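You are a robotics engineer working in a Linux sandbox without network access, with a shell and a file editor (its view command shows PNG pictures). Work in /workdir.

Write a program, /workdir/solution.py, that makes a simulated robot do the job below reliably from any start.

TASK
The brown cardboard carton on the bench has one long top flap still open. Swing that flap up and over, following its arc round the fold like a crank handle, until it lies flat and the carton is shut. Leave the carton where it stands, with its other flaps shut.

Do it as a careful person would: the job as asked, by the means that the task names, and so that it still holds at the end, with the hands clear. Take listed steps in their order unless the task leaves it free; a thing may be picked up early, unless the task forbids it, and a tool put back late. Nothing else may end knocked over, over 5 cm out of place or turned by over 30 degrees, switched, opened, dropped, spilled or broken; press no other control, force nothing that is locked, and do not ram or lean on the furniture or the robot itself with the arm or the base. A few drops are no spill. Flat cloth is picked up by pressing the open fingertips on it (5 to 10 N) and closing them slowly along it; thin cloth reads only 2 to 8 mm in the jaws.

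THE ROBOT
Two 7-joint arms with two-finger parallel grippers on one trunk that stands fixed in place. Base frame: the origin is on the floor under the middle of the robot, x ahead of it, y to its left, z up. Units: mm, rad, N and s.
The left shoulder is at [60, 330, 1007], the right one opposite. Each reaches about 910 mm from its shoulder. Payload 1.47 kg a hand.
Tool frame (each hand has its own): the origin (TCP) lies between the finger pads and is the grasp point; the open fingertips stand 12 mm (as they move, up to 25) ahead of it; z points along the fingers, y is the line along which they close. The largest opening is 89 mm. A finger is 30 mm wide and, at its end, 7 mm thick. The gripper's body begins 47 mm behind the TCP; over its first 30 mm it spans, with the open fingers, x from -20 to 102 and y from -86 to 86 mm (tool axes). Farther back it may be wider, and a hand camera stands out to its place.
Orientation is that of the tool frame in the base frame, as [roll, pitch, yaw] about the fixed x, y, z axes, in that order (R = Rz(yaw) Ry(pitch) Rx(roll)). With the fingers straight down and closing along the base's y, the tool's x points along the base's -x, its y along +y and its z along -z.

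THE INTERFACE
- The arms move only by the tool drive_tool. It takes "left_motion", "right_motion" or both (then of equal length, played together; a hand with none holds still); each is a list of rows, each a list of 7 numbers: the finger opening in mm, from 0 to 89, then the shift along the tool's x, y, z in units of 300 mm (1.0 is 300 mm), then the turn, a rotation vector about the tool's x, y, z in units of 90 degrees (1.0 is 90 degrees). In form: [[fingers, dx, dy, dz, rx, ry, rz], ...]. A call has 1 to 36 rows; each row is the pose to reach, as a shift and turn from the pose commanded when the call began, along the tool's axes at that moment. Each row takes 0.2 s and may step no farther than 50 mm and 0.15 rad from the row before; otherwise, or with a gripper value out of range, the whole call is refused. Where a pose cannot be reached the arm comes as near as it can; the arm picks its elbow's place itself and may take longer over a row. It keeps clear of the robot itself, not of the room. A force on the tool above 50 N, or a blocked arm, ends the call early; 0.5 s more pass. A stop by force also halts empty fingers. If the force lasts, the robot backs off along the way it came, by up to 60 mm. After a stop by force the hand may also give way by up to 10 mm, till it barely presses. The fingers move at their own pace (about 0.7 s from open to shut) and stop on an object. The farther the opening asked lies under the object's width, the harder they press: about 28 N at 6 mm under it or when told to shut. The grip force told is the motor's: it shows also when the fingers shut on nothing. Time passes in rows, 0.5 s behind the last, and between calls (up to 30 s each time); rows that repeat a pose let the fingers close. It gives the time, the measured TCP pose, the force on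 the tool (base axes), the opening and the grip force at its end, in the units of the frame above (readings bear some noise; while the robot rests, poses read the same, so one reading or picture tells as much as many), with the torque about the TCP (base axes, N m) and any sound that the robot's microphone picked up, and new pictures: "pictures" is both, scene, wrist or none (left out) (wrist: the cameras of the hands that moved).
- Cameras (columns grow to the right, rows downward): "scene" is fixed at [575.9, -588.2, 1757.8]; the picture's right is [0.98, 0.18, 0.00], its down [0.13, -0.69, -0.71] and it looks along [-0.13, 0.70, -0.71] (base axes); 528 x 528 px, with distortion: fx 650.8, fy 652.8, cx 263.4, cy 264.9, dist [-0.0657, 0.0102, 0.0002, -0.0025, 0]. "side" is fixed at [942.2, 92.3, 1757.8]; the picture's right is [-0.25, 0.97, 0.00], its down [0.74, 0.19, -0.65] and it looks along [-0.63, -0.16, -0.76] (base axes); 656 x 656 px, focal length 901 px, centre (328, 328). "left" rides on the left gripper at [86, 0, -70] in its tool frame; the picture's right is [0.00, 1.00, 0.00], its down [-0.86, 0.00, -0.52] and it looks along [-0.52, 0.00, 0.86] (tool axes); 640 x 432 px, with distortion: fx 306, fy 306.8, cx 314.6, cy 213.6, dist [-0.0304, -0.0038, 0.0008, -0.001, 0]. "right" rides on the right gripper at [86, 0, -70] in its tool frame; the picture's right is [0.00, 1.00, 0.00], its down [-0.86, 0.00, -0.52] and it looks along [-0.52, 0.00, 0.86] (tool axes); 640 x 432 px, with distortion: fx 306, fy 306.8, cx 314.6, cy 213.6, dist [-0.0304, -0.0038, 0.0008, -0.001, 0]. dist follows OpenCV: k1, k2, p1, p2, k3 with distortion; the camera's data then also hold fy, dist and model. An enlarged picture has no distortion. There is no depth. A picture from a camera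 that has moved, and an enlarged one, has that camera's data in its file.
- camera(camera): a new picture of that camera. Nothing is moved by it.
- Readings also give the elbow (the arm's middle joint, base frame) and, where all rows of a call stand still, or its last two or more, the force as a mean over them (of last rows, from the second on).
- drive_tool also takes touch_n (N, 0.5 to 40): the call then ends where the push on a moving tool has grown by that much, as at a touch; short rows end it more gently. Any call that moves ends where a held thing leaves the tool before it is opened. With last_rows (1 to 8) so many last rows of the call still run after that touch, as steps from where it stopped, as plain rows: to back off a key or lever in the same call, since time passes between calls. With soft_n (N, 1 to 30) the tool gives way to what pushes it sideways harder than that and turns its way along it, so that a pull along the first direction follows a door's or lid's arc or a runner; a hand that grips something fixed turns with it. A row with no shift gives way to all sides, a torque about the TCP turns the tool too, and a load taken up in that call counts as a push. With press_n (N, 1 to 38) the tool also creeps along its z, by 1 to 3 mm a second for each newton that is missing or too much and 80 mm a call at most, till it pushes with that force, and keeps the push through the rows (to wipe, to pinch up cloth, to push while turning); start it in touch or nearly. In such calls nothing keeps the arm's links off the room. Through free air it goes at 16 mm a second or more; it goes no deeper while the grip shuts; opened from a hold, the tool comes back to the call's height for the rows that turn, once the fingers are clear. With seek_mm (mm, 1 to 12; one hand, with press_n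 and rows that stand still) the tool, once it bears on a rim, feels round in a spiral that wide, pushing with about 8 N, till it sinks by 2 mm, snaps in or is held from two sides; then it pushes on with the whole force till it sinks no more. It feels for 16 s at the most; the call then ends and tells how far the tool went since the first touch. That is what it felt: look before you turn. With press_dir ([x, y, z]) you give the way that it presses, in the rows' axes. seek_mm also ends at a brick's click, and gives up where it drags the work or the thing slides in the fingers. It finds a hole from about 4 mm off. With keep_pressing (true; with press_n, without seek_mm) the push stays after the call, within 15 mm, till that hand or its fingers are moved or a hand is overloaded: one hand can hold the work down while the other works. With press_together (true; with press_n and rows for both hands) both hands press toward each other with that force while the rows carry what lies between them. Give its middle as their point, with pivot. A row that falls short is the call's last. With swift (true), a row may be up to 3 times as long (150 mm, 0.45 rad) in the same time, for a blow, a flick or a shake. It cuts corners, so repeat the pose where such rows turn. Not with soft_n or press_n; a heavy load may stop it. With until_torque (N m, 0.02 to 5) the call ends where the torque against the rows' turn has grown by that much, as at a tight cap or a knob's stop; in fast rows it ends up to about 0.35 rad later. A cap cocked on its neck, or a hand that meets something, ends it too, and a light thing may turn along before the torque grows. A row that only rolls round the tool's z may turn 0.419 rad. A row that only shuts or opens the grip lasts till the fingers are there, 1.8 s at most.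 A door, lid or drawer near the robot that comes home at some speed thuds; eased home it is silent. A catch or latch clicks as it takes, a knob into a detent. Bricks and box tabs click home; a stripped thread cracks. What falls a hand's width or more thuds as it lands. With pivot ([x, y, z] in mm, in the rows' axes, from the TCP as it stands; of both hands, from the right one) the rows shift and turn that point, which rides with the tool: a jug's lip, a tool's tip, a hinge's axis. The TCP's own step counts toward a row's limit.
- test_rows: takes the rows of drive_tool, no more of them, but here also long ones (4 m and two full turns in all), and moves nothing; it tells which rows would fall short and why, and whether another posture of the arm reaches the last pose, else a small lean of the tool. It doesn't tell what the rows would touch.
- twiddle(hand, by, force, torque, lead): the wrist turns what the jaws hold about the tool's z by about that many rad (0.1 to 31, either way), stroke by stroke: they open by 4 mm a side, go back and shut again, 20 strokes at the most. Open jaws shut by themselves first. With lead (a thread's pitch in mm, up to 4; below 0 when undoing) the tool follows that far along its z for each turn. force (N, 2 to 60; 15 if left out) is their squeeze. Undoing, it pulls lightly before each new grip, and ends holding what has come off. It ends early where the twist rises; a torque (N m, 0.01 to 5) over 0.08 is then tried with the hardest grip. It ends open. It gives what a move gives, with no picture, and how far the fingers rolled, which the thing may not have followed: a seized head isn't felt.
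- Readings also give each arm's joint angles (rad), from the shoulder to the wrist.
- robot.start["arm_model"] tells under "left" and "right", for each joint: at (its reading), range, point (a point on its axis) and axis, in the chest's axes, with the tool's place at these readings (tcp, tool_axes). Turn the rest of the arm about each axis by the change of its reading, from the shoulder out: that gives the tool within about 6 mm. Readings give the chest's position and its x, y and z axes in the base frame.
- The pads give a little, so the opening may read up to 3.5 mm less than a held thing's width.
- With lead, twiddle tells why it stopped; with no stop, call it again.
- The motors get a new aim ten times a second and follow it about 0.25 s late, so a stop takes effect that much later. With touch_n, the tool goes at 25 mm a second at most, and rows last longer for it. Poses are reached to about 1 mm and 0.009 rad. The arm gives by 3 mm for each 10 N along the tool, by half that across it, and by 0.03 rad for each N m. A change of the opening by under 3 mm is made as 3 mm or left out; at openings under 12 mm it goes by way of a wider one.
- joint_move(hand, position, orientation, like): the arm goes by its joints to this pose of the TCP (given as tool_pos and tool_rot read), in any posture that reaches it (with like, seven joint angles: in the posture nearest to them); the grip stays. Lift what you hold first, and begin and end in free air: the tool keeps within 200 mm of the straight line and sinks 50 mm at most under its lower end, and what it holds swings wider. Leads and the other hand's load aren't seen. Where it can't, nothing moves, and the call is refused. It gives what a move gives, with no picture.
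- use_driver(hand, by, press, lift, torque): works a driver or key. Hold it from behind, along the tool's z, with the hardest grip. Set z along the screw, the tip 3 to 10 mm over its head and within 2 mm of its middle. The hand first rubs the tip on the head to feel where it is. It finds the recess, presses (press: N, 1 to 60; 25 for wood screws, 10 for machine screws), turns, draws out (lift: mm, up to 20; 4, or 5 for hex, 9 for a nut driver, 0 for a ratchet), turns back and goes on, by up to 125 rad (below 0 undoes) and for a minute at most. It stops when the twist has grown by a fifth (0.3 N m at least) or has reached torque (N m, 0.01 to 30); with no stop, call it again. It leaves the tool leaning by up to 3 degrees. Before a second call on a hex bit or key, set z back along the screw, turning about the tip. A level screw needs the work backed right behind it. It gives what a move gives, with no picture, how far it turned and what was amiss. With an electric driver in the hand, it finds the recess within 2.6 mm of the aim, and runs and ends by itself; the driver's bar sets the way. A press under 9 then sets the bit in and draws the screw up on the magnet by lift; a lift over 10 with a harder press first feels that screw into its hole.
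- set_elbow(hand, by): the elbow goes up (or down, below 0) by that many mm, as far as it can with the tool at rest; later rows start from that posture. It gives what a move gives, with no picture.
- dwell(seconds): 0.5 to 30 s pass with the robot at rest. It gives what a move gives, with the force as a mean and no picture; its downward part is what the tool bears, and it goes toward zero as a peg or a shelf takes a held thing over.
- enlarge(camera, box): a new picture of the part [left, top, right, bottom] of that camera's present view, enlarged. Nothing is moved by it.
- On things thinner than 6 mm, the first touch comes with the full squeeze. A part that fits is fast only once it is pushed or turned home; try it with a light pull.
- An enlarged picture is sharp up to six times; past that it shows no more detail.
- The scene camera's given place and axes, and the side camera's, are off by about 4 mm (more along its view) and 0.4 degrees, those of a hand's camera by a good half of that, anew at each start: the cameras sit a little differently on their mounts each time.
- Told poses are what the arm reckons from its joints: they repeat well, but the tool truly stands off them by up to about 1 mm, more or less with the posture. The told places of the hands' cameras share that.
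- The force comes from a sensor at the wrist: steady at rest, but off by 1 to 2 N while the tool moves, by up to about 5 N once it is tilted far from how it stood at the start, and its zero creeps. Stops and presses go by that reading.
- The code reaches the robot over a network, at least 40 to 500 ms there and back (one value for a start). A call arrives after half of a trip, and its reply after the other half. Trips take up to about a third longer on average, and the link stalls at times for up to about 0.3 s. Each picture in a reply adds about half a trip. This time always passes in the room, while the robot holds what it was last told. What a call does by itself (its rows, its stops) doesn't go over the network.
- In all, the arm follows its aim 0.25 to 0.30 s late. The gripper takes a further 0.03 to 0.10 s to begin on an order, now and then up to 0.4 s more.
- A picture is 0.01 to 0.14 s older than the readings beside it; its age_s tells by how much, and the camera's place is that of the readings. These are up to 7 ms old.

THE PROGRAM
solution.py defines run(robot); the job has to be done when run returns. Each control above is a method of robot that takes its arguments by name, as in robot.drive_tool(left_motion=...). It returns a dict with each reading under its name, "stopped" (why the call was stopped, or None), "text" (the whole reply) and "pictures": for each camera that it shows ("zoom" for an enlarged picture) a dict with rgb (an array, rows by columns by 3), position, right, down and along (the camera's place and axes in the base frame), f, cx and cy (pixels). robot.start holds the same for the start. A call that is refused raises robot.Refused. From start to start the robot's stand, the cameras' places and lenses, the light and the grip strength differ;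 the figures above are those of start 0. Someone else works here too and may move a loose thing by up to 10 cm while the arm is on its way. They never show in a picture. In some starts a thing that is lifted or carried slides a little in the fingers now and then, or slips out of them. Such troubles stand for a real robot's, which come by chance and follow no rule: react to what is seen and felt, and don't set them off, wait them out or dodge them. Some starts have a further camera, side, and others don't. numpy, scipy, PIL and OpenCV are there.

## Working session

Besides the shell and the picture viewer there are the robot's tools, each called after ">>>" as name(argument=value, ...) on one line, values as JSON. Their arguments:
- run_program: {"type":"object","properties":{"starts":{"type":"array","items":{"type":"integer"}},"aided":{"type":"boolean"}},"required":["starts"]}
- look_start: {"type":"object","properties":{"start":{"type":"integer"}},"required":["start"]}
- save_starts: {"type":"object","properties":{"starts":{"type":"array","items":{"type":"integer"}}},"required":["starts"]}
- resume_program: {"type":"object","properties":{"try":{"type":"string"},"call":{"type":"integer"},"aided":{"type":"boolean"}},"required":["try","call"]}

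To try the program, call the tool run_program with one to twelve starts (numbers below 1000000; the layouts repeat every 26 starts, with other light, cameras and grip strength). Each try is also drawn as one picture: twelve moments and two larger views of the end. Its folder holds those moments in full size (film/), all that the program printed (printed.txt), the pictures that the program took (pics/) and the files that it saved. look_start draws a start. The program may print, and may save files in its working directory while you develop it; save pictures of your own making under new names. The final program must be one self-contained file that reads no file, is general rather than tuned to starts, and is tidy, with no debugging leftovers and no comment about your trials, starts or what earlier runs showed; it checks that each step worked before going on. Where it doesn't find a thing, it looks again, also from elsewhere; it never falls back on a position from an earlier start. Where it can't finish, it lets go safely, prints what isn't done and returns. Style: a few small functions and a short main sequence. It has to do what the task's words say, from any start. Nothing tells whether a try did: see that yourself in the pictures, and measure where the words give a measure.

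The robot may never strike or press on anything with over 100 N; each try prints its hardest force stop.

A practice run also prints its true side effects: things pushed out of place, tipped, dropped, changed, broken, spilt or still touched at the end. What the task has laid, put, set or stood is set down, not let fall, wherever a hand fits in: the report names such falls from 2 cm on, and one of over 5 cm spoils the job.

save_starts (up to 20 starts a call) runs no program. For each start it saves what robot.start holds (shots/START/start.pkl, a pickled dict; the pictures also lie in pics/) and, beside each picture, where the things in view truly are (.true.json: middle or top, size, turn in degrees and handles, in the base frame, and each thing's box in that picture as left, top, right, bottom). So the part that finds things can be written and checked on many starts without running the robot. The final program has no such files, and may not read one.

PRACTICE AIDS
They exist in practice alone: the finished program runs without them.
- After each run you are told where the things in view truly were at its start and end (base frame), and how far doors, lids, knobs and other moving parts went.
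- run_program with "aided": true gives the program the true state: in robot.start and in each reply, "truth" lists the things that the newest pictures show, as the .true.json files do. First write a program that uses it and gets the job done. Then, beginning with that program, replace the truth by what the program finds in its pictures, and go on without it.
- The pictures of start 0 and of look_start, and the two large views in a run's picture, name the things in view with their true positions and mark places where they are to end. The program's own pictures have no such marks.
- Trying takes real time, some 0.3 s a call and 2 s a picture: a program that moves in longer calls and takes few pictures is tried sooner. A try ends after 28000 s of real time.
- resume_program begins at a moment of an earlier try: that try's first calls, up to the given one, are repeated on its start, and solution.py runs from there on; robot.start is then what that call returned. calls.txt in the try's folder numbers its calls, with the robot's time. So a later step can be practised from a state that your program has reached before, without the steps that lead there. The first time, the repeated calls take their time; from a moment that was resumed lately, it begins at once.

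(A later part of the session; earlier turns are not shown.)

View /workdir/pics/all_scene.png

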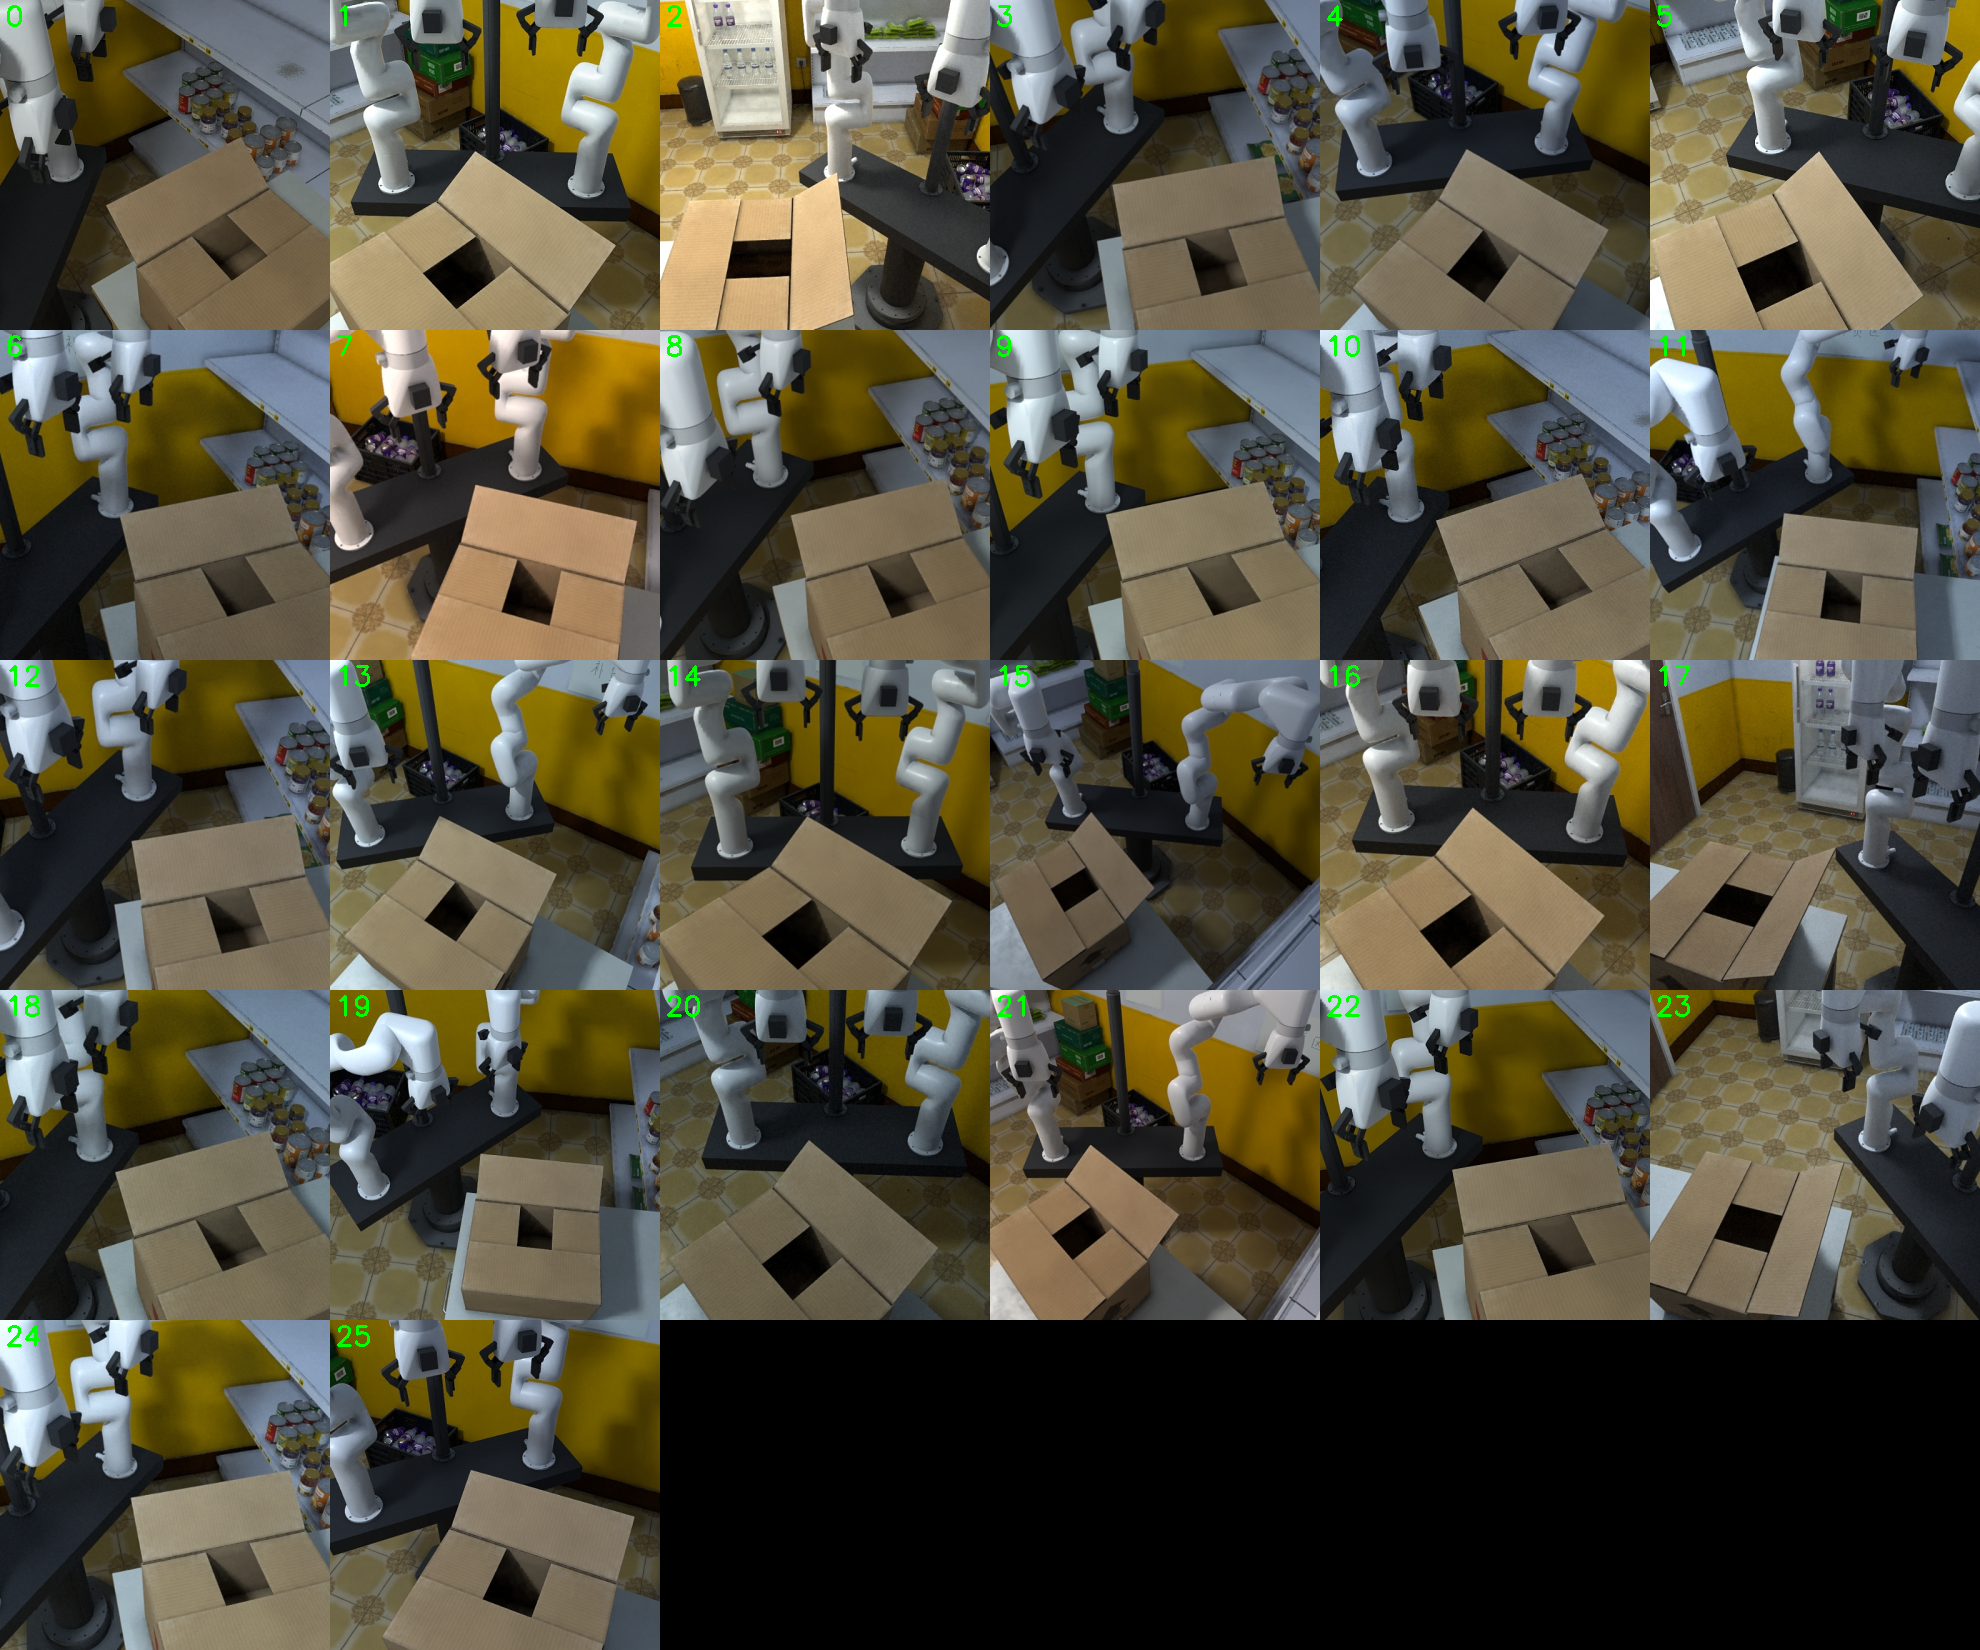

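View /workdir/pics/all_right.png

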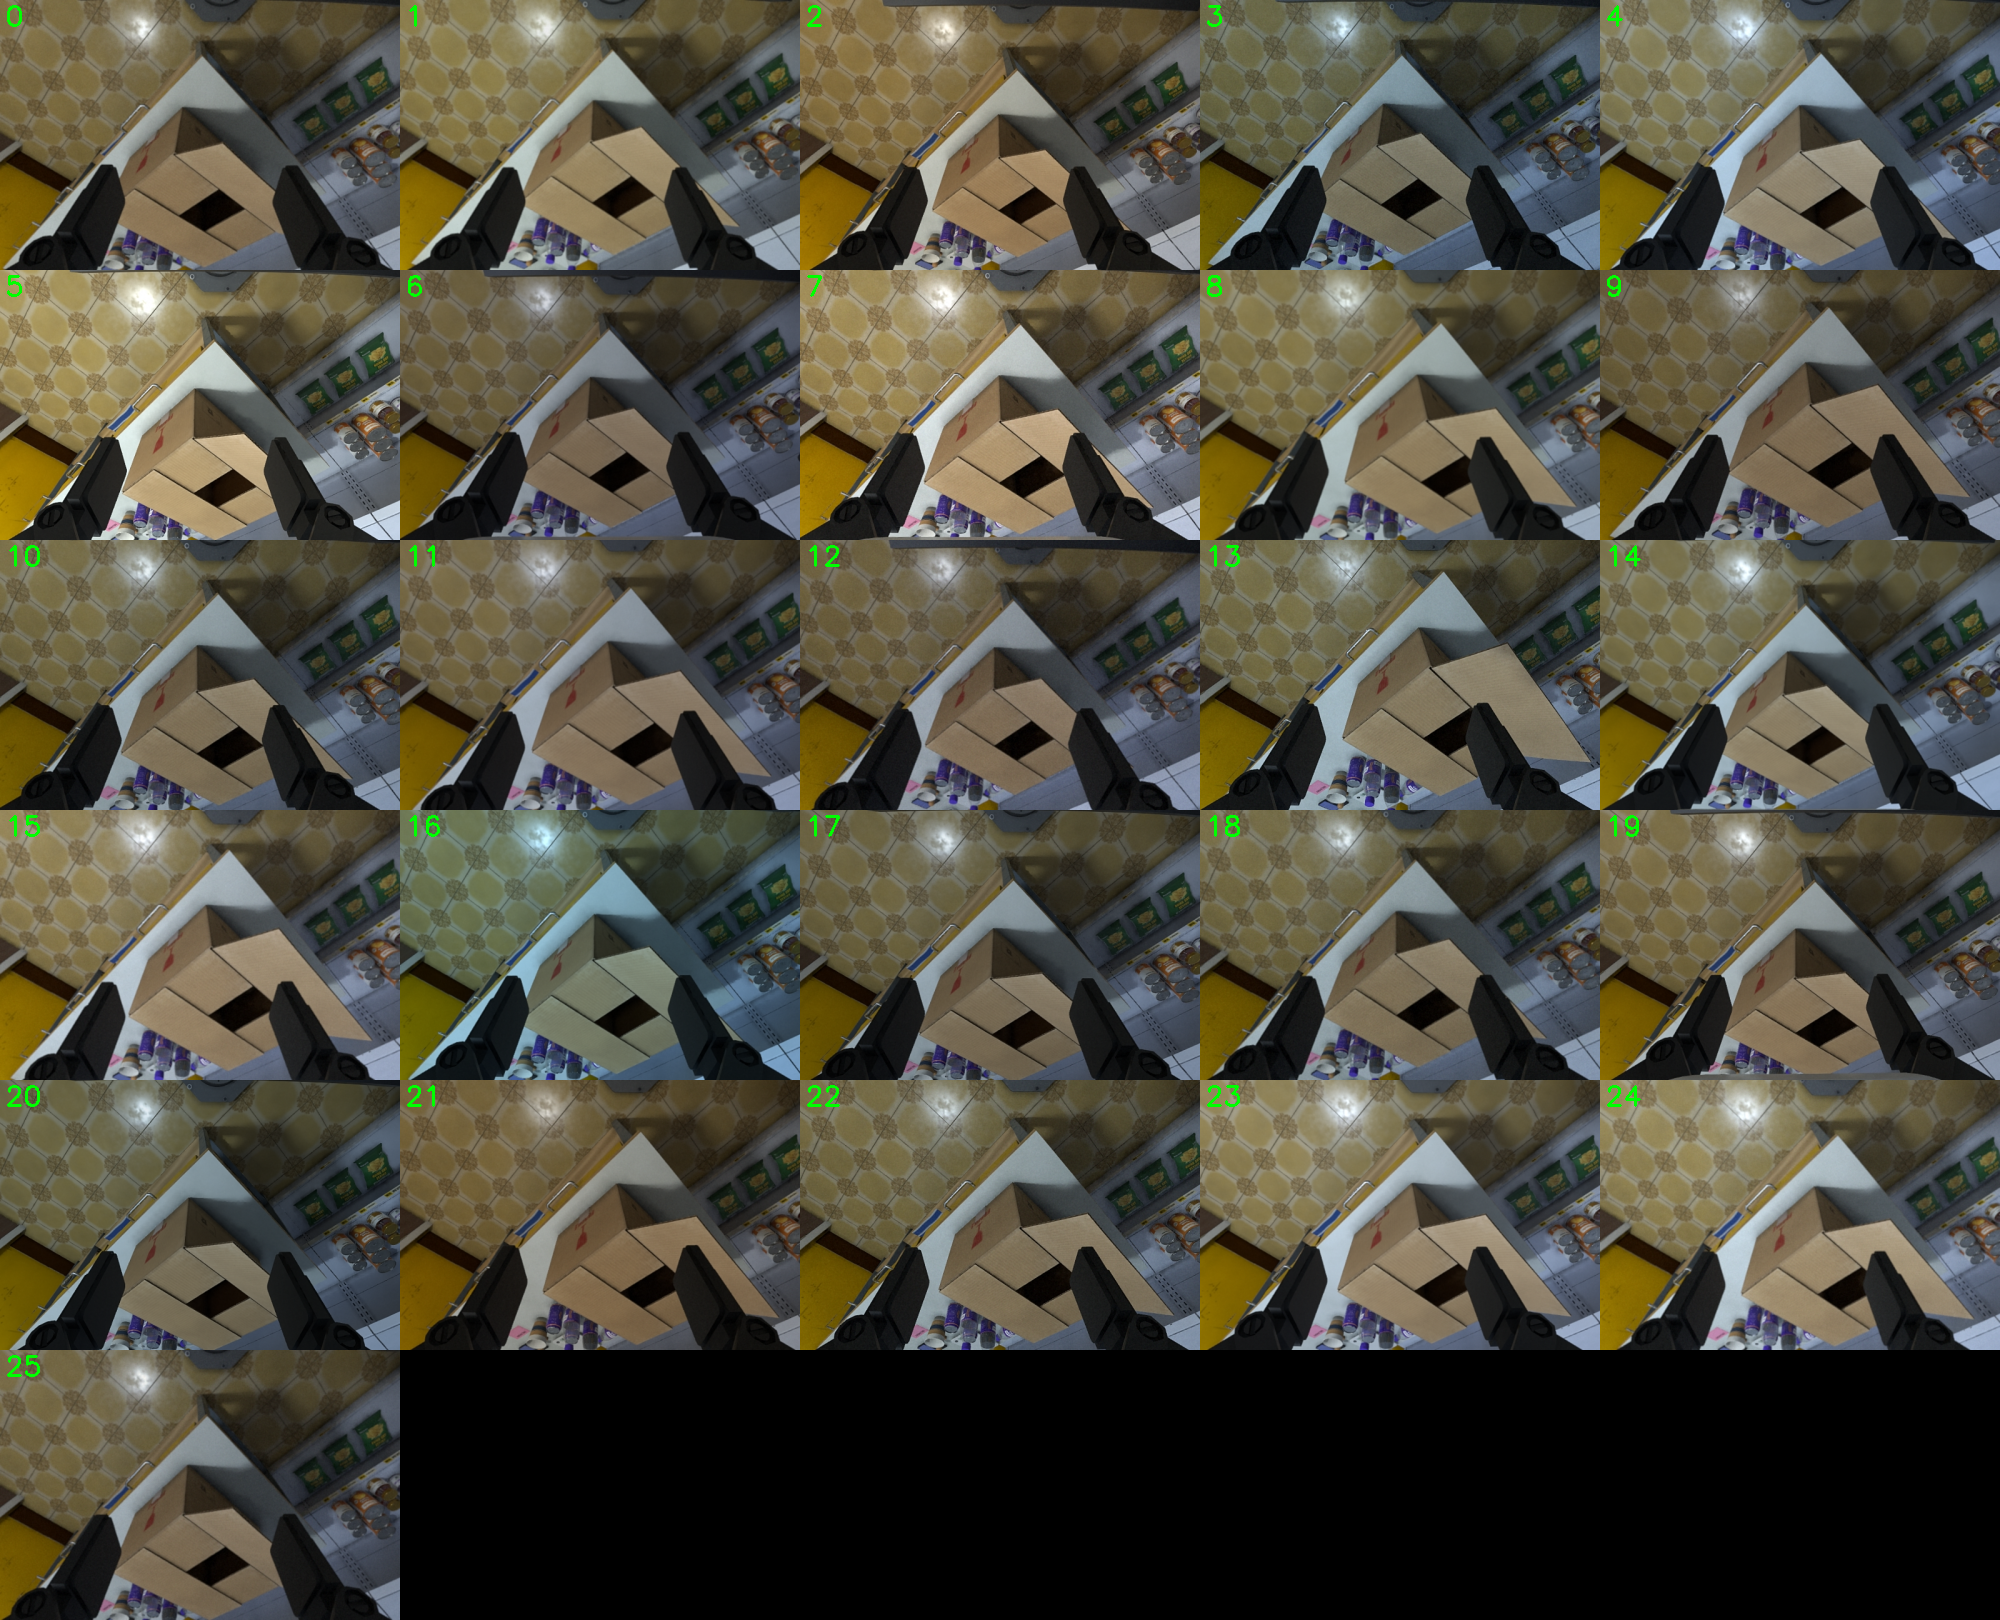

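```bash
cd /workdir; cat > solution.py <<'E'
import numpy as np
from scipy.spatial.transform import Rotation as Rot

UP = np.array([0, 0, 1.0])

def pose_of(reply, hand):
    return np.array(reply[hand + "_tool_pos"], float), Rot.from_euler("xyz", reply[hand + "_tool_rot"])

def rows_for(start, poses, fingers):
    p0, r0 = start
    return [[fingers, *(r0.inv().apply(p - p0) / 300), *((r0.inv() * r).as_rotvec() / (np.pi / 2))] for p, r in poses]

def line(a, b, step=30, turn=0.1):
    rv = (a[1].inv() * b[1]).as_rotvec()
    n = max(1, int(np.ceil(max(np.linalg.norm(b[0] - a[0]) / step, np.linalg.norm(rv) / turn))))
    return [(a[0] + (b[0] - a[0]) * t, a[1] * Rot.from_rotvec(rv * t)) for t in np.arange(1, n + 1) / n]

def run(robot):
    st = {"r": robot.start}
    def flap(r):
        return [t for t in r.get("truth", {}) if "front" in t["name"]] if isinstance(r.get("truth"), list) else r.get("truth")
    print(robot.start["truth"])
    f = flap(robot.start)[0]
    hinge = np.array(f["pivot"]); inward = np.cross(UP, f["axis"]); inward /= np.linalg.norm(inward)
    print(inward)
    hand = "left"
    def go(poses, **kw):
        rows = [[float(v) for v in r] for r in rows_for(pose_of(st["r"], hand), poses, 0)]
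        r = robot.drive_tool(**{hand + "_motion": rows}, **kw)
        st["r"] = r
        print(r["clock"], r["stopped"], r[hand + "_tool_pos"], np.round(poses[-1][0], 1), r[hand + "_force"], r[hand + "_joint angles"], r[hand + "_elbow"])
        if "truth" in r: print("    ", [(t["name"], t["now"], t["pivot"]) for t in r["truth"]])
        return r
    def at(phi, gap=0, rad=110):
        p = np.radians(np.interp(phi, [35, 180], [25, 85])); phi = np.radians(phi)
        d = -np.cos(phi) * inward + np.sin(phi) * UP
        n = -np.sin(phi) * inward - np.cos(phi) * UP
        z = np.cos(p) * inward - np.sin(p) * UP
        x = -np.sin(p) * inward - np.cos(p) * UP
        R = Rot.from_matrix(np.column_stack([x, np.cross(z, x), z]))
        tip = hinge + rad * d + (gap + 2) * n
        return tip - R.apply([-12, 0, 22]), R
    pre = at(35, 25, 200)
    high = (pre[0] + [0, 0, 120], pre[1])
    cur = pose_of(st["r"], hand)
    print(robot.test_rows(left_motion=[[float(v) for v in r] for r in rows_for(cur, [high, pre, at(35, 25)] + [at(a) for a in range(35, 181, 10)], 0)])["text"])
    go(line(cur, high), pictures="both")
    go(line(high, pre), pictures="both")
    go(line(pre, at(35, 25)), pictures="both")
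    for a in range(25, 170, 25):
        go([at(b) for b in np.arange(a + 2.5, min(a + 25, 172) + .1, 2.5)], pictures="scene")
        r = robot.dwell(seconds=1); print("   mean", r["left_force"])
    r = go(line(pose_of(st["r"], hand), at(180, -10), step=4), touch_n=5, pictures="both")
    print(r["text"])
    r = robot.dwell(seconds=1); print("   mean", r["left_force"])
    cur = pose_of(st["r"], hand)
    go(line(cur, (cur[0] + 150 * UP, cur[1])), pictures="both")
    robot.dwell(seconds=10)
    r = robot.camera(camera="scene"); print(r.keys(), r["text"], r.get("truth"))
E
```

```text
(no output)
```

>>> run_program(starts=[0], aided=true)

```text
start 0: the program crashed; ended at 5 s after 3 calls; force stops 0; side effects: none; picture: runs/003_start0/film.png
truly, at the start (base frame, mm): empty carton front flap middle [535.0, 2.0, 1071.0], turned to 55.3 degrees (shut -90.0, open 60.0); empty carton right flap middle [588.0, -218.0, 1027.0], turned to -90.0 degrees (shut -90.0, open 60.0)
truly, at the end (base frame, mm): empty carton front flap middle [535.0, 2.0, 1071.0], turned to 55.3 degrees (shut -90.0, open 60.0); empty carton left flap middle [756.0, -51.0, 1027.0], turned to -90.0 degrees (shut -90.0, open 60.0); empty carton right flap middle [588.0, -218.0, 1027.0], turned to -90.0 degrees (shut -90.0, open 60.0); empty carton back flap middle [721.0, -183.0, 1032.0], turned to -90.0 degrees (shut -90.0, open 60.0); empty carton middle [672.0, -134.0, 913.0], turned -135.0 degrees
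truly, parts that move: empty carton front flap turns from -90 (shut) to 60 (open) degrees: 55.3 at the start, 55.3 to 55.3 on the way, 55.3 at the end; empty carton right flap turns from -90 (shut) to 60 (open) degrees: -90 at the start, -90 to -90 on the way, -90 at the end; empty carton left flap turns from -90 (shut) to 60 (open) degrees: -90 at the start, -90 to -90 on the way, -90 at the end; empty carton back flap turns from -90 (shut) to 60 (open) degrees: -90 at the start, -90 to -90 on the way, -90 at the end
[{'name': 'empty carton front flap', 'centre': [535.0, 2.0, 1071.0], 'handles': [[499.0, 38.0, 1106.0]], 'moves': 'turns', 'axis': [-0.71, -0.71, 0.0], 'pivot': [575.0, -38.0, 1032.0], 'now': 55.3, 'shut_open': [-90.0, 60.0]}, {'name': 'empty carton right flap', 'centre': [588.0, -218.0, 1027.0], 'handles': [[632.0, -174.0, 1027.0]], 'moves': 'turns', 'axis': [0.71, -0.71, 0.0], 'pivot': [539.0, -267.0, 1027.0], 'now': -90.0, 'shut_open': [-90.0, 60.0]}]
[ 0.70710678 -0.70710678  0.        ]
left hand would fall short: row 15, 16, 17, 18 (row 15: joint 1 at its end (1 is at the shoulder); short by 20.0 mm and 0.07 rad; no clear posture reaches the last pose from here; it does with the tool turned by [0.0, -0.524, 0.052] rad about the base axes)
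3.5 None [430.7, 106.1, 1242.9] [ 430.5  106.5 1243. ] [-0.2, -0.3, -0.6] [1.199, -0.935, -0.555, 2.452, -0.585, 0.415, -2.978] [10.3, 535.0, 1217.0]
     [('empty carton front flap', 55.3, [575.0, -38.0, 1032.0]), ('empty carton right flap', -90.0, [539.0, -267.0, 1027.0]), ('empty carton left flap', -90.0, [804.0, -2.0, 1027.0])]
4.9 None [430.9, 107.2, 1122.8] [ 430.5  106.5 1123. ] [0.2, -0.3, -0.6] [1.127, -0.883, -0.754, 2.714, -0.991, 0.098, -2.735] [6.0, 528.0, 1223.1]
Traceback (most recent call last):
  File "solution.py", line 48, in run
    go(line(high, pre), pictures="both")
    ~~^^^^^^^^^^^^^^^^^^^^^^^^^^^^^^^^^^
  File "solution.py", line 32, in go
    if "truth" in r: print("    ", [(t["name"], t["now"], t["pivot"]) for t in r["truth"]])
                                                ~^^^^^^^
KeyError: 'now'
```

```bash
cd /workdir; python3 - <<'E'
s=open('solution.py').read()
s=s.replace('t["now"], t["pivot"]) for t in r["truth"]]','t.get("now"), t.get("pivot", t.get("centre"))) for t in r["truth"] if "front" in t["name"] or "now" not in t]')
s=s.replace('[25, 85]','[25, 55]').replace('x = -np.sin(p) * inward - np.cos(p) * UP','x = np.sin(p) * inward + np.cos(p) * UP')
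s=s.replace('R.apply([-12, 0, 22])','R.apply([np.interp(np.degrees(phi - p), [70, 110], [10, -10]), 0, 20])')
s=s.replace('range(35, 181, 10)], 0)])["text"])','range(35, 181, 10)], 0)]))')
s=s.replace('[0, 0, 120]','[0, 0, 150]')
open('solution.py','w').write(s)
E
cat runs/003_start0/calls.txt; ls runs/003_start0 runs/003_start0/*
```

```text
1 0.1 s test_rows
2 3.5 s drive_tool
3 4.9 s drive_tool
runs/003_start0/calls.txt
runs/003_start0/film.png
runs/003_start0/printed.txt
runs/003_start0/solution.py

runs/003_start0:
calls.txt
film
film.png
pics
printed.txt
solution.py

runs/003_start0/film:
00_0s.png
01_0s.png
02_3s.png
03_3s.png
04_3s.png
05_3s.png
06_5s.png
07_5s.png
08_5s.png
09_5s.png
10_5s.png
11_5s.png

runs/003_start0/pics:
000_left.json
000_left.png
000_right.json
000_right.png
000_scene.json
000_scene.png
000_side.json
000_side.png
002_left.json
002_left.png
002_scene.json
002_scene.png
003_left.json
003_left.png
003_scene.json
003_scene.png
```

>>> run_program(starts=[0], aided=true)

```text
start 0: the program ran to its end; ended at 51 s after 21 calls; force stops 0; side effects: none; picture: runs/004_start0/film.png
truly, at the start (base frame, mm): empty carton front flap middle [535.0, 2.0, 1071.0], turned to 55.3 degrees (shut -90.0, open 60.0); empty carton right flap middle [588.0, -218.0, 1027.0], turned to -90.0 degrees (shut -90.0, open 60.0)
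truly, at the end (base frame, mm): empty carton front flap middle [623.0, -86.0, 1032.0], turned to -90.0 degrees (shut -90.0, open 60.0); empty carton back flap middle [721.0, -183.0, 1032.0], turned to -90.0 degrees (shut -90.0, open 60.0); empty carton left flap middle [756.0, -51.0, 1028.0], turned to -90.0 degrees (shut -90.0, open 60.0); empty carton right flap middle [588.0, -218.0, 1028.0], turned to -90.0 degrees (shut -90.0, open 60.0); empty carton middle [672.0, -135.0, 914.0], turned -135.0 degrees; bottle cap middle [962.0, -325.0, 1021.0], turned -17.0 degrees
truly, parts that move: empty carton front flap turns from -90 (shut) to 60 (open) degrees: 55.3 at the start, -90 to 55.3 on the way, -90 at the end; empty carton right flap turns from -90 (shut) to 60 (open) degrees: -90 at the start, -90 to -90 on the way, -90 at the end; empty carton left flap turns from -90 (shut) to 60 (open) degrees: -90 at the start, -90 to -90 on the way, -90 at the end; empty carton back flap turns from -90 (shut) to 60 (open) degrees: -90 at the start, -90 to -90 on the way, -90 at the end; left bench drawer slides from 0 (shut) to 380 (open) mm: 0 at the start, 0 to 0 on the way, 0 at the end
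_tool_rot: [-3.137, -0.627, -0.789]
left_force: [-0.2, 0.1, 0.2]
left_wrist_torque: [-0.02, -0.04, 0.01]
left_width: 0.0
left_gripper_force: 22.2
left_joint angles: [0.389, 0.496, 0.312, 1.386, -0.086, 0.661, -0.117]
left_elbow: [222.9, 246.0, 1241.0]
right_tool_pos: [295.1, -124.5, 1267.1]
right_tool_rot: [-3.14, 0.0, 3.142]
right_force: [0.0, 0.1, -0.1]
right_wrist_torque: [0.0, 0.0, 0.01]
right_width: 88.8
right_gripper_force: 0.2
right_joint angles: [0.754, -0.323, -0.023, 1.466, -0.009, 1.998, -2.412]
right_elbow: [28.9, -360.1, 1301.9]
left joints allow a turn about the tool's z of: [3.316, -3.491]
chest position: [0.0, -0.1, 1007.2]
chest axes: [[1.0, 0.0, 0.0], [0.0, 1.0, 0.0], [0.0, 0.0, 1.0]]
heard: thud
stopped in row 7 (left hand): the force on the tool changed by as much as was asked; the commanded pose now lies on the row's line, as far along as the tool got
   mean [-0.2, -0.2, -0.1]
40.7 None [650.5, -112.6, 1210.8] [ 649.3 -112.1 1212. ] [0.0, -0.5, -0.5] [0.51, 0.705, 0.29, 0.588, -0.131, 1.251, -0.11] [252.0, 204.7, 1197.0]
     [('empty carton front flap', -90.0, [575.0, -38.0, 1032.0]), ('empty carton', None, [672.0, -135.0, 914.0]), ('bottle cap', None, [962.0, -325.0, 1021.0])]
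dict_keys(['stopped', 'text', 'taken', 'truth', 'pictures']) taken [{'name': 'empty carton front flap', 'centre': [623.0, -86.0, 1032.0], 'handles': [[667.0, -130.0, 1032.0]], 'moves': 'turns', 'axis': [-0.71, -0.71, 0.0], 'pivot': [575.0, -38.0, 1032.0], 'now': -90.0, 'shut_open': [-90.0, 60.0]}, {'name': 'empty carton back flap', 'centre': [721.0, -183.0, 1032.0], 'handles': [[677.0, -139.0, 1032.0]], 'moves': 'turns', 'axis': [0.71, 0.71, 0.0], 'pivot': [769.0, -231.0, 1032.0], 'now': -90.0, 'shut_open': [-90.0, 60.0]}, {'name': 'empty carton left flap', 'centre': [756.0, -51.0, 1028.0], 'handles': [[711.0, -95.0, 1028.0]], 'moves': 'turns', 'axis': [-0.71, 0.71, 0.0], 'pivot': [804.0, -2.0, 1028.0], 'now': -90.0, 'shut_open': [-90.0, 60.0]}, {'name': 'empty carton right flap', 'centre': [588.0, -218.0, 1028.0], 'handles': [[632.0, -174.0, 1028.0]], 'moves': 'turns', 'axis': [0.71, -0.71, 0.0], 'pivot': [539.0, -267.0, 1028.0], 'now': -90.0, 'shut_open': [-90.0, 60.0]}, {'name': 'empty carton', 'centre': [672.0, -135.0, 914.0], 'size': [378.0, 278.0, 227.0], 'yaw': -135.0, 'tilt': 0, 'foot_top_z': [800.0, 1027.0]}, {'name': 'bottle cap', 'centre': [962.0, -325.0, 1021.0], 'size': [31.0, 31.0, 16.0], 'yaw': -17.0, 'tilt': 0, 'foot_top_z': [1014.0, 1029.0]}]
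```

```bash
cd /workdir; cat runs/004_start0/printed.txt | cut -c1-330; cat runs/004_start0/calls.txt
```

```text
[{'name': 'empty carton front flap', 'centre': [535.0, 2.0, 1071.0], 'handles': [[499.0, 38.0, 1106.0]], 'moves': 'turns', 'axis': [-0.71, -0.71, 0.0], 'pivot': [575.0, -38.0, 1032.0], 'now': 55.3, 'shut_open': [-90.0, 60.0]}, {'name': 'empty carton right flap', 'centre': [588.0, -218.0, 1027.0], 'handles': [[632.0, -174.0, 1027
[ 0.70710678 -0.70710678  0.        ]
{'stopped': None, 'text': 'every row is in reach', 'every row is in reach': '', 'truth': [{'name': 'empty carton front flap', 'centre': [535.0, 2.0, 1071.0], 'handles': [[499.0, 38.0, 1106.0]], 'moves': 'turns', 'axis': [-0.71, -0.71, 0.0], 'pivot': [575.0, -38.0, 1032.0], 'now': 55.3, 'shut_open': [-90.0, 60.0]}, {'name': 'empt
5.7 None [432.3, 104.0, 1273.7] [ 432.4  104.6 1274. ] [-0.2, -0.5, -0.7] [0.161, -0.764, 0.192, 2.316, 0.906, 0.646, -0.883] [-104.7, 347.0, 1254.0]
     [('empty carton front flap', 55.3, [575.0, -38.0, 1032.0])]
8.1 None [432.2, 104.8, 1124.5] [ 432.4  104.6 1124. ] [-0.2, -0.2, -0.7] [0.405, -0.733, 0.152, 2.653, 1.321, 0.297, -1.332] [-88.1, 384.9, 1260.0]
     [('empty carton front flap', 55.3, [575.0, -38.0, 1032.0]), ('empty carton', None, [672.0, -134.0, 913.0])]
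10.4 None [485.2, 52.6, 1072.6] [ 484.5   52.5 1072.4] [0.0, -0.1, -0.8] [0.447, -0.354, 0.183, 2.419, 1.977, 0.194, -1.997] [8.0, 344.3, 1300.0]
     [('empty carton front flap', 55.3, [575.0, -38.0, 1032.0]), ('empty carton', None, [672.0, -134.0, 913.0])]
13.0 None [508.2, 29.1, 1114.9] [ 508.1   28.9 1115.6] [-0.4, -0.1, -0.8] [0.457, -0.298, 0.199, 2.325, 1.36, 0.154, -1.37] [21.9, 337.0, 1301.9]
     [('empty carton front flap', 37.0, [575.0, -38.0, 1032.0]), ('empty carton', None, [672.0, -134.0, 914.0])]
   mean [-0.2, -0.1, -0.6]
17.4 None [537.7, -0.7, 1141.2] [ 5.3780e+02 -8.0000e-01  1.1403e+03] [-0.1, -0.2, -1.1] [0.272, -0.199, 0.346, 2.178, 0.852, 0.236, -0.878] [46.1, 314.8, 1304.0]
     [('empty carton front flap', 11.6, [575.0, -38.0, 1032.0]), ('empty carton', None, [672.0, -134.0, 914.0])]
   mean [-0.1, -0.1, -0.9]
21.6 None [571.9, -34.2, 1145.0] [ 571.6  -34.6 1145.3] [-0.1, 0.0, -0.3] [0.185, -0.031, 0.424, 1.977, 0.463, 0.33, -0.539] [94.0, 301.9, 1301.1]
     [('empty carton front flap', -13.0, [575.0, -38.0, 1032.0]), ('empty carton', None, [672.0, -134.0, 914.0])]
   mean [0.1, -0.3, -0.8]
25.9 None [606.2, -70.0, 1133.7] [ 606.1  -69.1 1133.9] [0.2, 0.1, -0.5] [0.234, 0.175, 0.407, 1.733, 0.15, 0.457, -0.286] [150.9, 287.0, 1286.9]
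     [('empty carton front flap', -38.4, [575.0, -38.0, 1032.0]), ('empty carton', None, [672.0, -134.0, 914.0])]
   mean [0.0, -0.1, -0.5]
30.1 None [635.0, -98.2, 1107.6] [ 635.3  -98.3 1107.5] [-0.3, -0.3, -0.6] [0.328, 0.36, 0.351, 1.511, -0.017, 0.578, -0.162] [196.2, 265.0, 1263.9]
     [('empty carton front flap', -63.5, [575.0, -38.0, 1032.0]), ('empty carton', None, [672.0, -134.0, 914.0]), ('bottle cap', None, [962.0, -325.0, 1021.0]), ('bottle cap', None, [1046.0, -255.0, 1021.0]), ('cola bottle', None, [962.0, -325.0, 913.0])]
   mean [0.0, -0.3, -0.5]
33.9 None [648.8, -111.5, 1074.8] [ 648.5 -111.5 1075.1] [-0.2, -0.1, 0.0] [0.377, 0.476, 0.323, 1.395, -0.072, 0.648, -0.127] [219.9, 248.9, 1245.0]
     [('empty carton front flap', -83.7, [575.0, -38.0, 1032.0]), ('empty carton', None, [672.0, -135.0, 914.0]), ('bottle cap', None, [962.0, -325.0, 1021.0]), ('cola bottle', None, [962.0, -325.0, 913.0]), ('bottle cap', None, [1046.0, -255.0, 1021.0])]
   mean [0.0, -0.2, -0.2]
37.5 stopped in row 7 (left hand): the force on the tool changed by as much as was asked; the commanded pose now lies on the row's line, as far along as the tool got [649.3, -112.1, 1062.0] [ 650.5 -113.5 1046.1] [-0.2, 0.1, 0.2] [0.389, 0.496, 0.312, 1.386, -0.086, 0.661, -0.117] [222.9, 246.0, 1241.0]
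     [('empty carton front flap', -90.0, [575.0, -38.0, 1032.0]), ('empty carton', None, [672.0, -135.0, 914.0]), ('bottle cap', None, [962.0, -325.0, 1021.0]), ('cola bottle', None, [962.0, -325.0, 913.0]), ('bottle cap', None, [1046.0, -255.0, 1021.0])]
clock: 37.5
left_tool_pos: [649.3, -112.1, 1062.0]
left_tool_rot: [-3.137, -0.627, -0.789]
left_force: [-0.2, 0.1, 0.2]
left_wrist_torque: [-0.02, -0.04, 0.01]
left_width: 0.0
left_gripper_force: 22.2
left_joint angles: [0.389, 0.496, 0.312, 1.386, -0.086, 0.661, -0.117]
left_elbow: [222.9, 246.0, 1241.0]
right_tool_pos: [295.1, -124.5, 1267.1]
right_tool_rot: [-3.14, 0.0, 3.142]
right_force: [0.0, 0.1, -0.1]
right_wrist_torque: [0.0, 0.0, 0.01]
right_width: 88.8
right_gripper_force: 0.2
right_joint angles: [0.754, -0.323, -0.023, 1.466, -0.009, 1.998, -2.412]
right_elbow: [28.9, -360.1, 1301.9]
left joints allow a turn about the tool's z of: [3.316, -3.491]
chest position: [0.0, -0.1, 1007.2]
chest axes: [[1.0, 0.0, 0.0], [0.0, 1.0, 0.0], [0.0, 0.0, 1.0]]
heard: thud
stopped in row 7 (left hand): the force on the tool changed by as much as was asked; the commanded pose now lies on the row's line, as far along as the tool got
   mean [-0.2, -0.2, -0.1]
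40.7 None [650.5, -112.6, 1210.8] [ 649.3 -112.1 1212. ] [0.0, -0.5, -0.5] [0.51, 0.705, 0.29, 0.588, -0.131, 1.251, -0.11] [252.0, 204.7, 1197.0]
     [('empty carton front flap', -90.0, [575.0, -38.0, 1032.0]), ('empty carton', None, [672.0, -135.0, 914.0]), ('bottle cap', None, [962.0, -325.0, 1021.0])]
dict_keys(['stopped', 'text', 'taken', 'truth', 'pictures']) taken [{'name': 'empty carton front flap', 'centre': [623.0, -86.0, 1032.0], 'handles': [[667.0, -130.0, 1032.0]], 'moves': 'turns', 'axis': [-0.71, -0.71, 0.0], 'pivot': [575.0, -38.0, 1032.0], 'now': -90.0, 'shut_open': [-90.0, 60.0]}, {'name': 'empty carton back fla
1 0.1 s test_rows
2 5.7 s drive_tool
3 8.1 s drive_tool
4 10.4 s drive_tool
5 13.0 s drive_tool
6 14.6 s dwell
7 17.4 s drive_tool
8 19.0 s dwell
9 21.6 s drive_tool
10 23.2 s dwell
11 25.9 s drive_tool
12 27.5 s dwell
13 30.1 s drive_tool
14 31.7 s dwell
15 33.9 s drive_tool
16 35.5 s dwell
17 37.5 s drive_tool
18 39.1 s dwell
19 40.7 s drive_tool
20 51.3 s dwell
21 51.4 s camera
```

View /workdir/runs/004_start0/film.png

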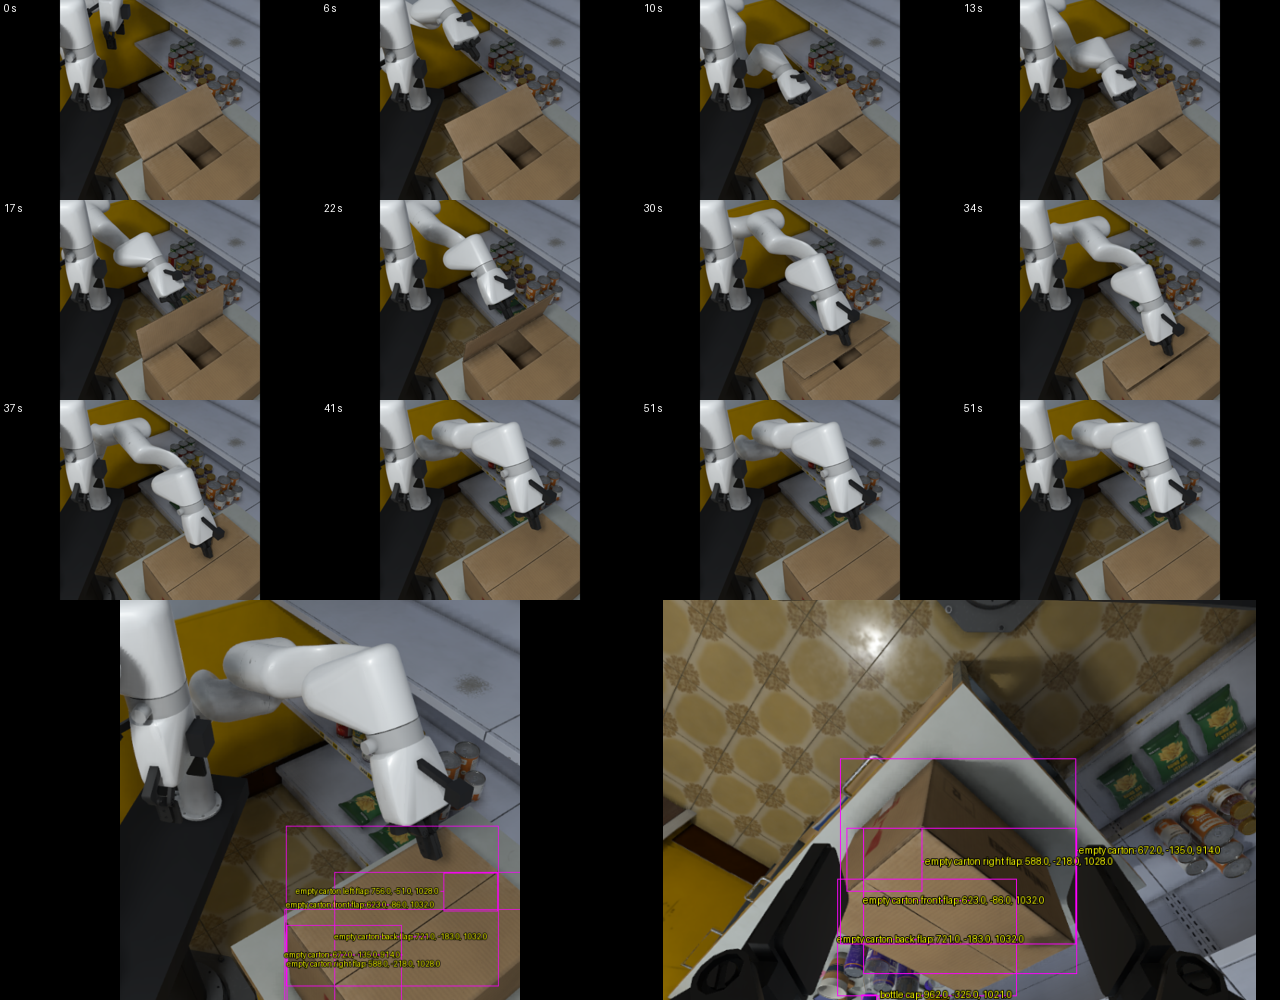

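```bash
cd /workdir; ls runs/004_start0/pics | grep png | tr '\n' ' '; python3 - <<'E'
import cv2,numpy as np
ims=[cv2.imread(f'runs/004_start0/pics/{n}_left.png') for n in ('002','003','004','019')]
cv2.imwrite('pics/m1.png',np.vstack([np.hstack(ims[:2]),np.hstack(ims[2:])]))
E
```

```text
000_left.png 000_right.png 000_scene.png 000_side.png 002_left.png 002_scene.png 003_left.png 003_scene.png 004_left.png 004_scene.png 005_scene.png 007_scene.png 009_scene.png 011_scene.png 013_scene.png 015_scene.png 017_left.png 017_scene.png 019_left.png 019_scene.png 022_scene.png 
```

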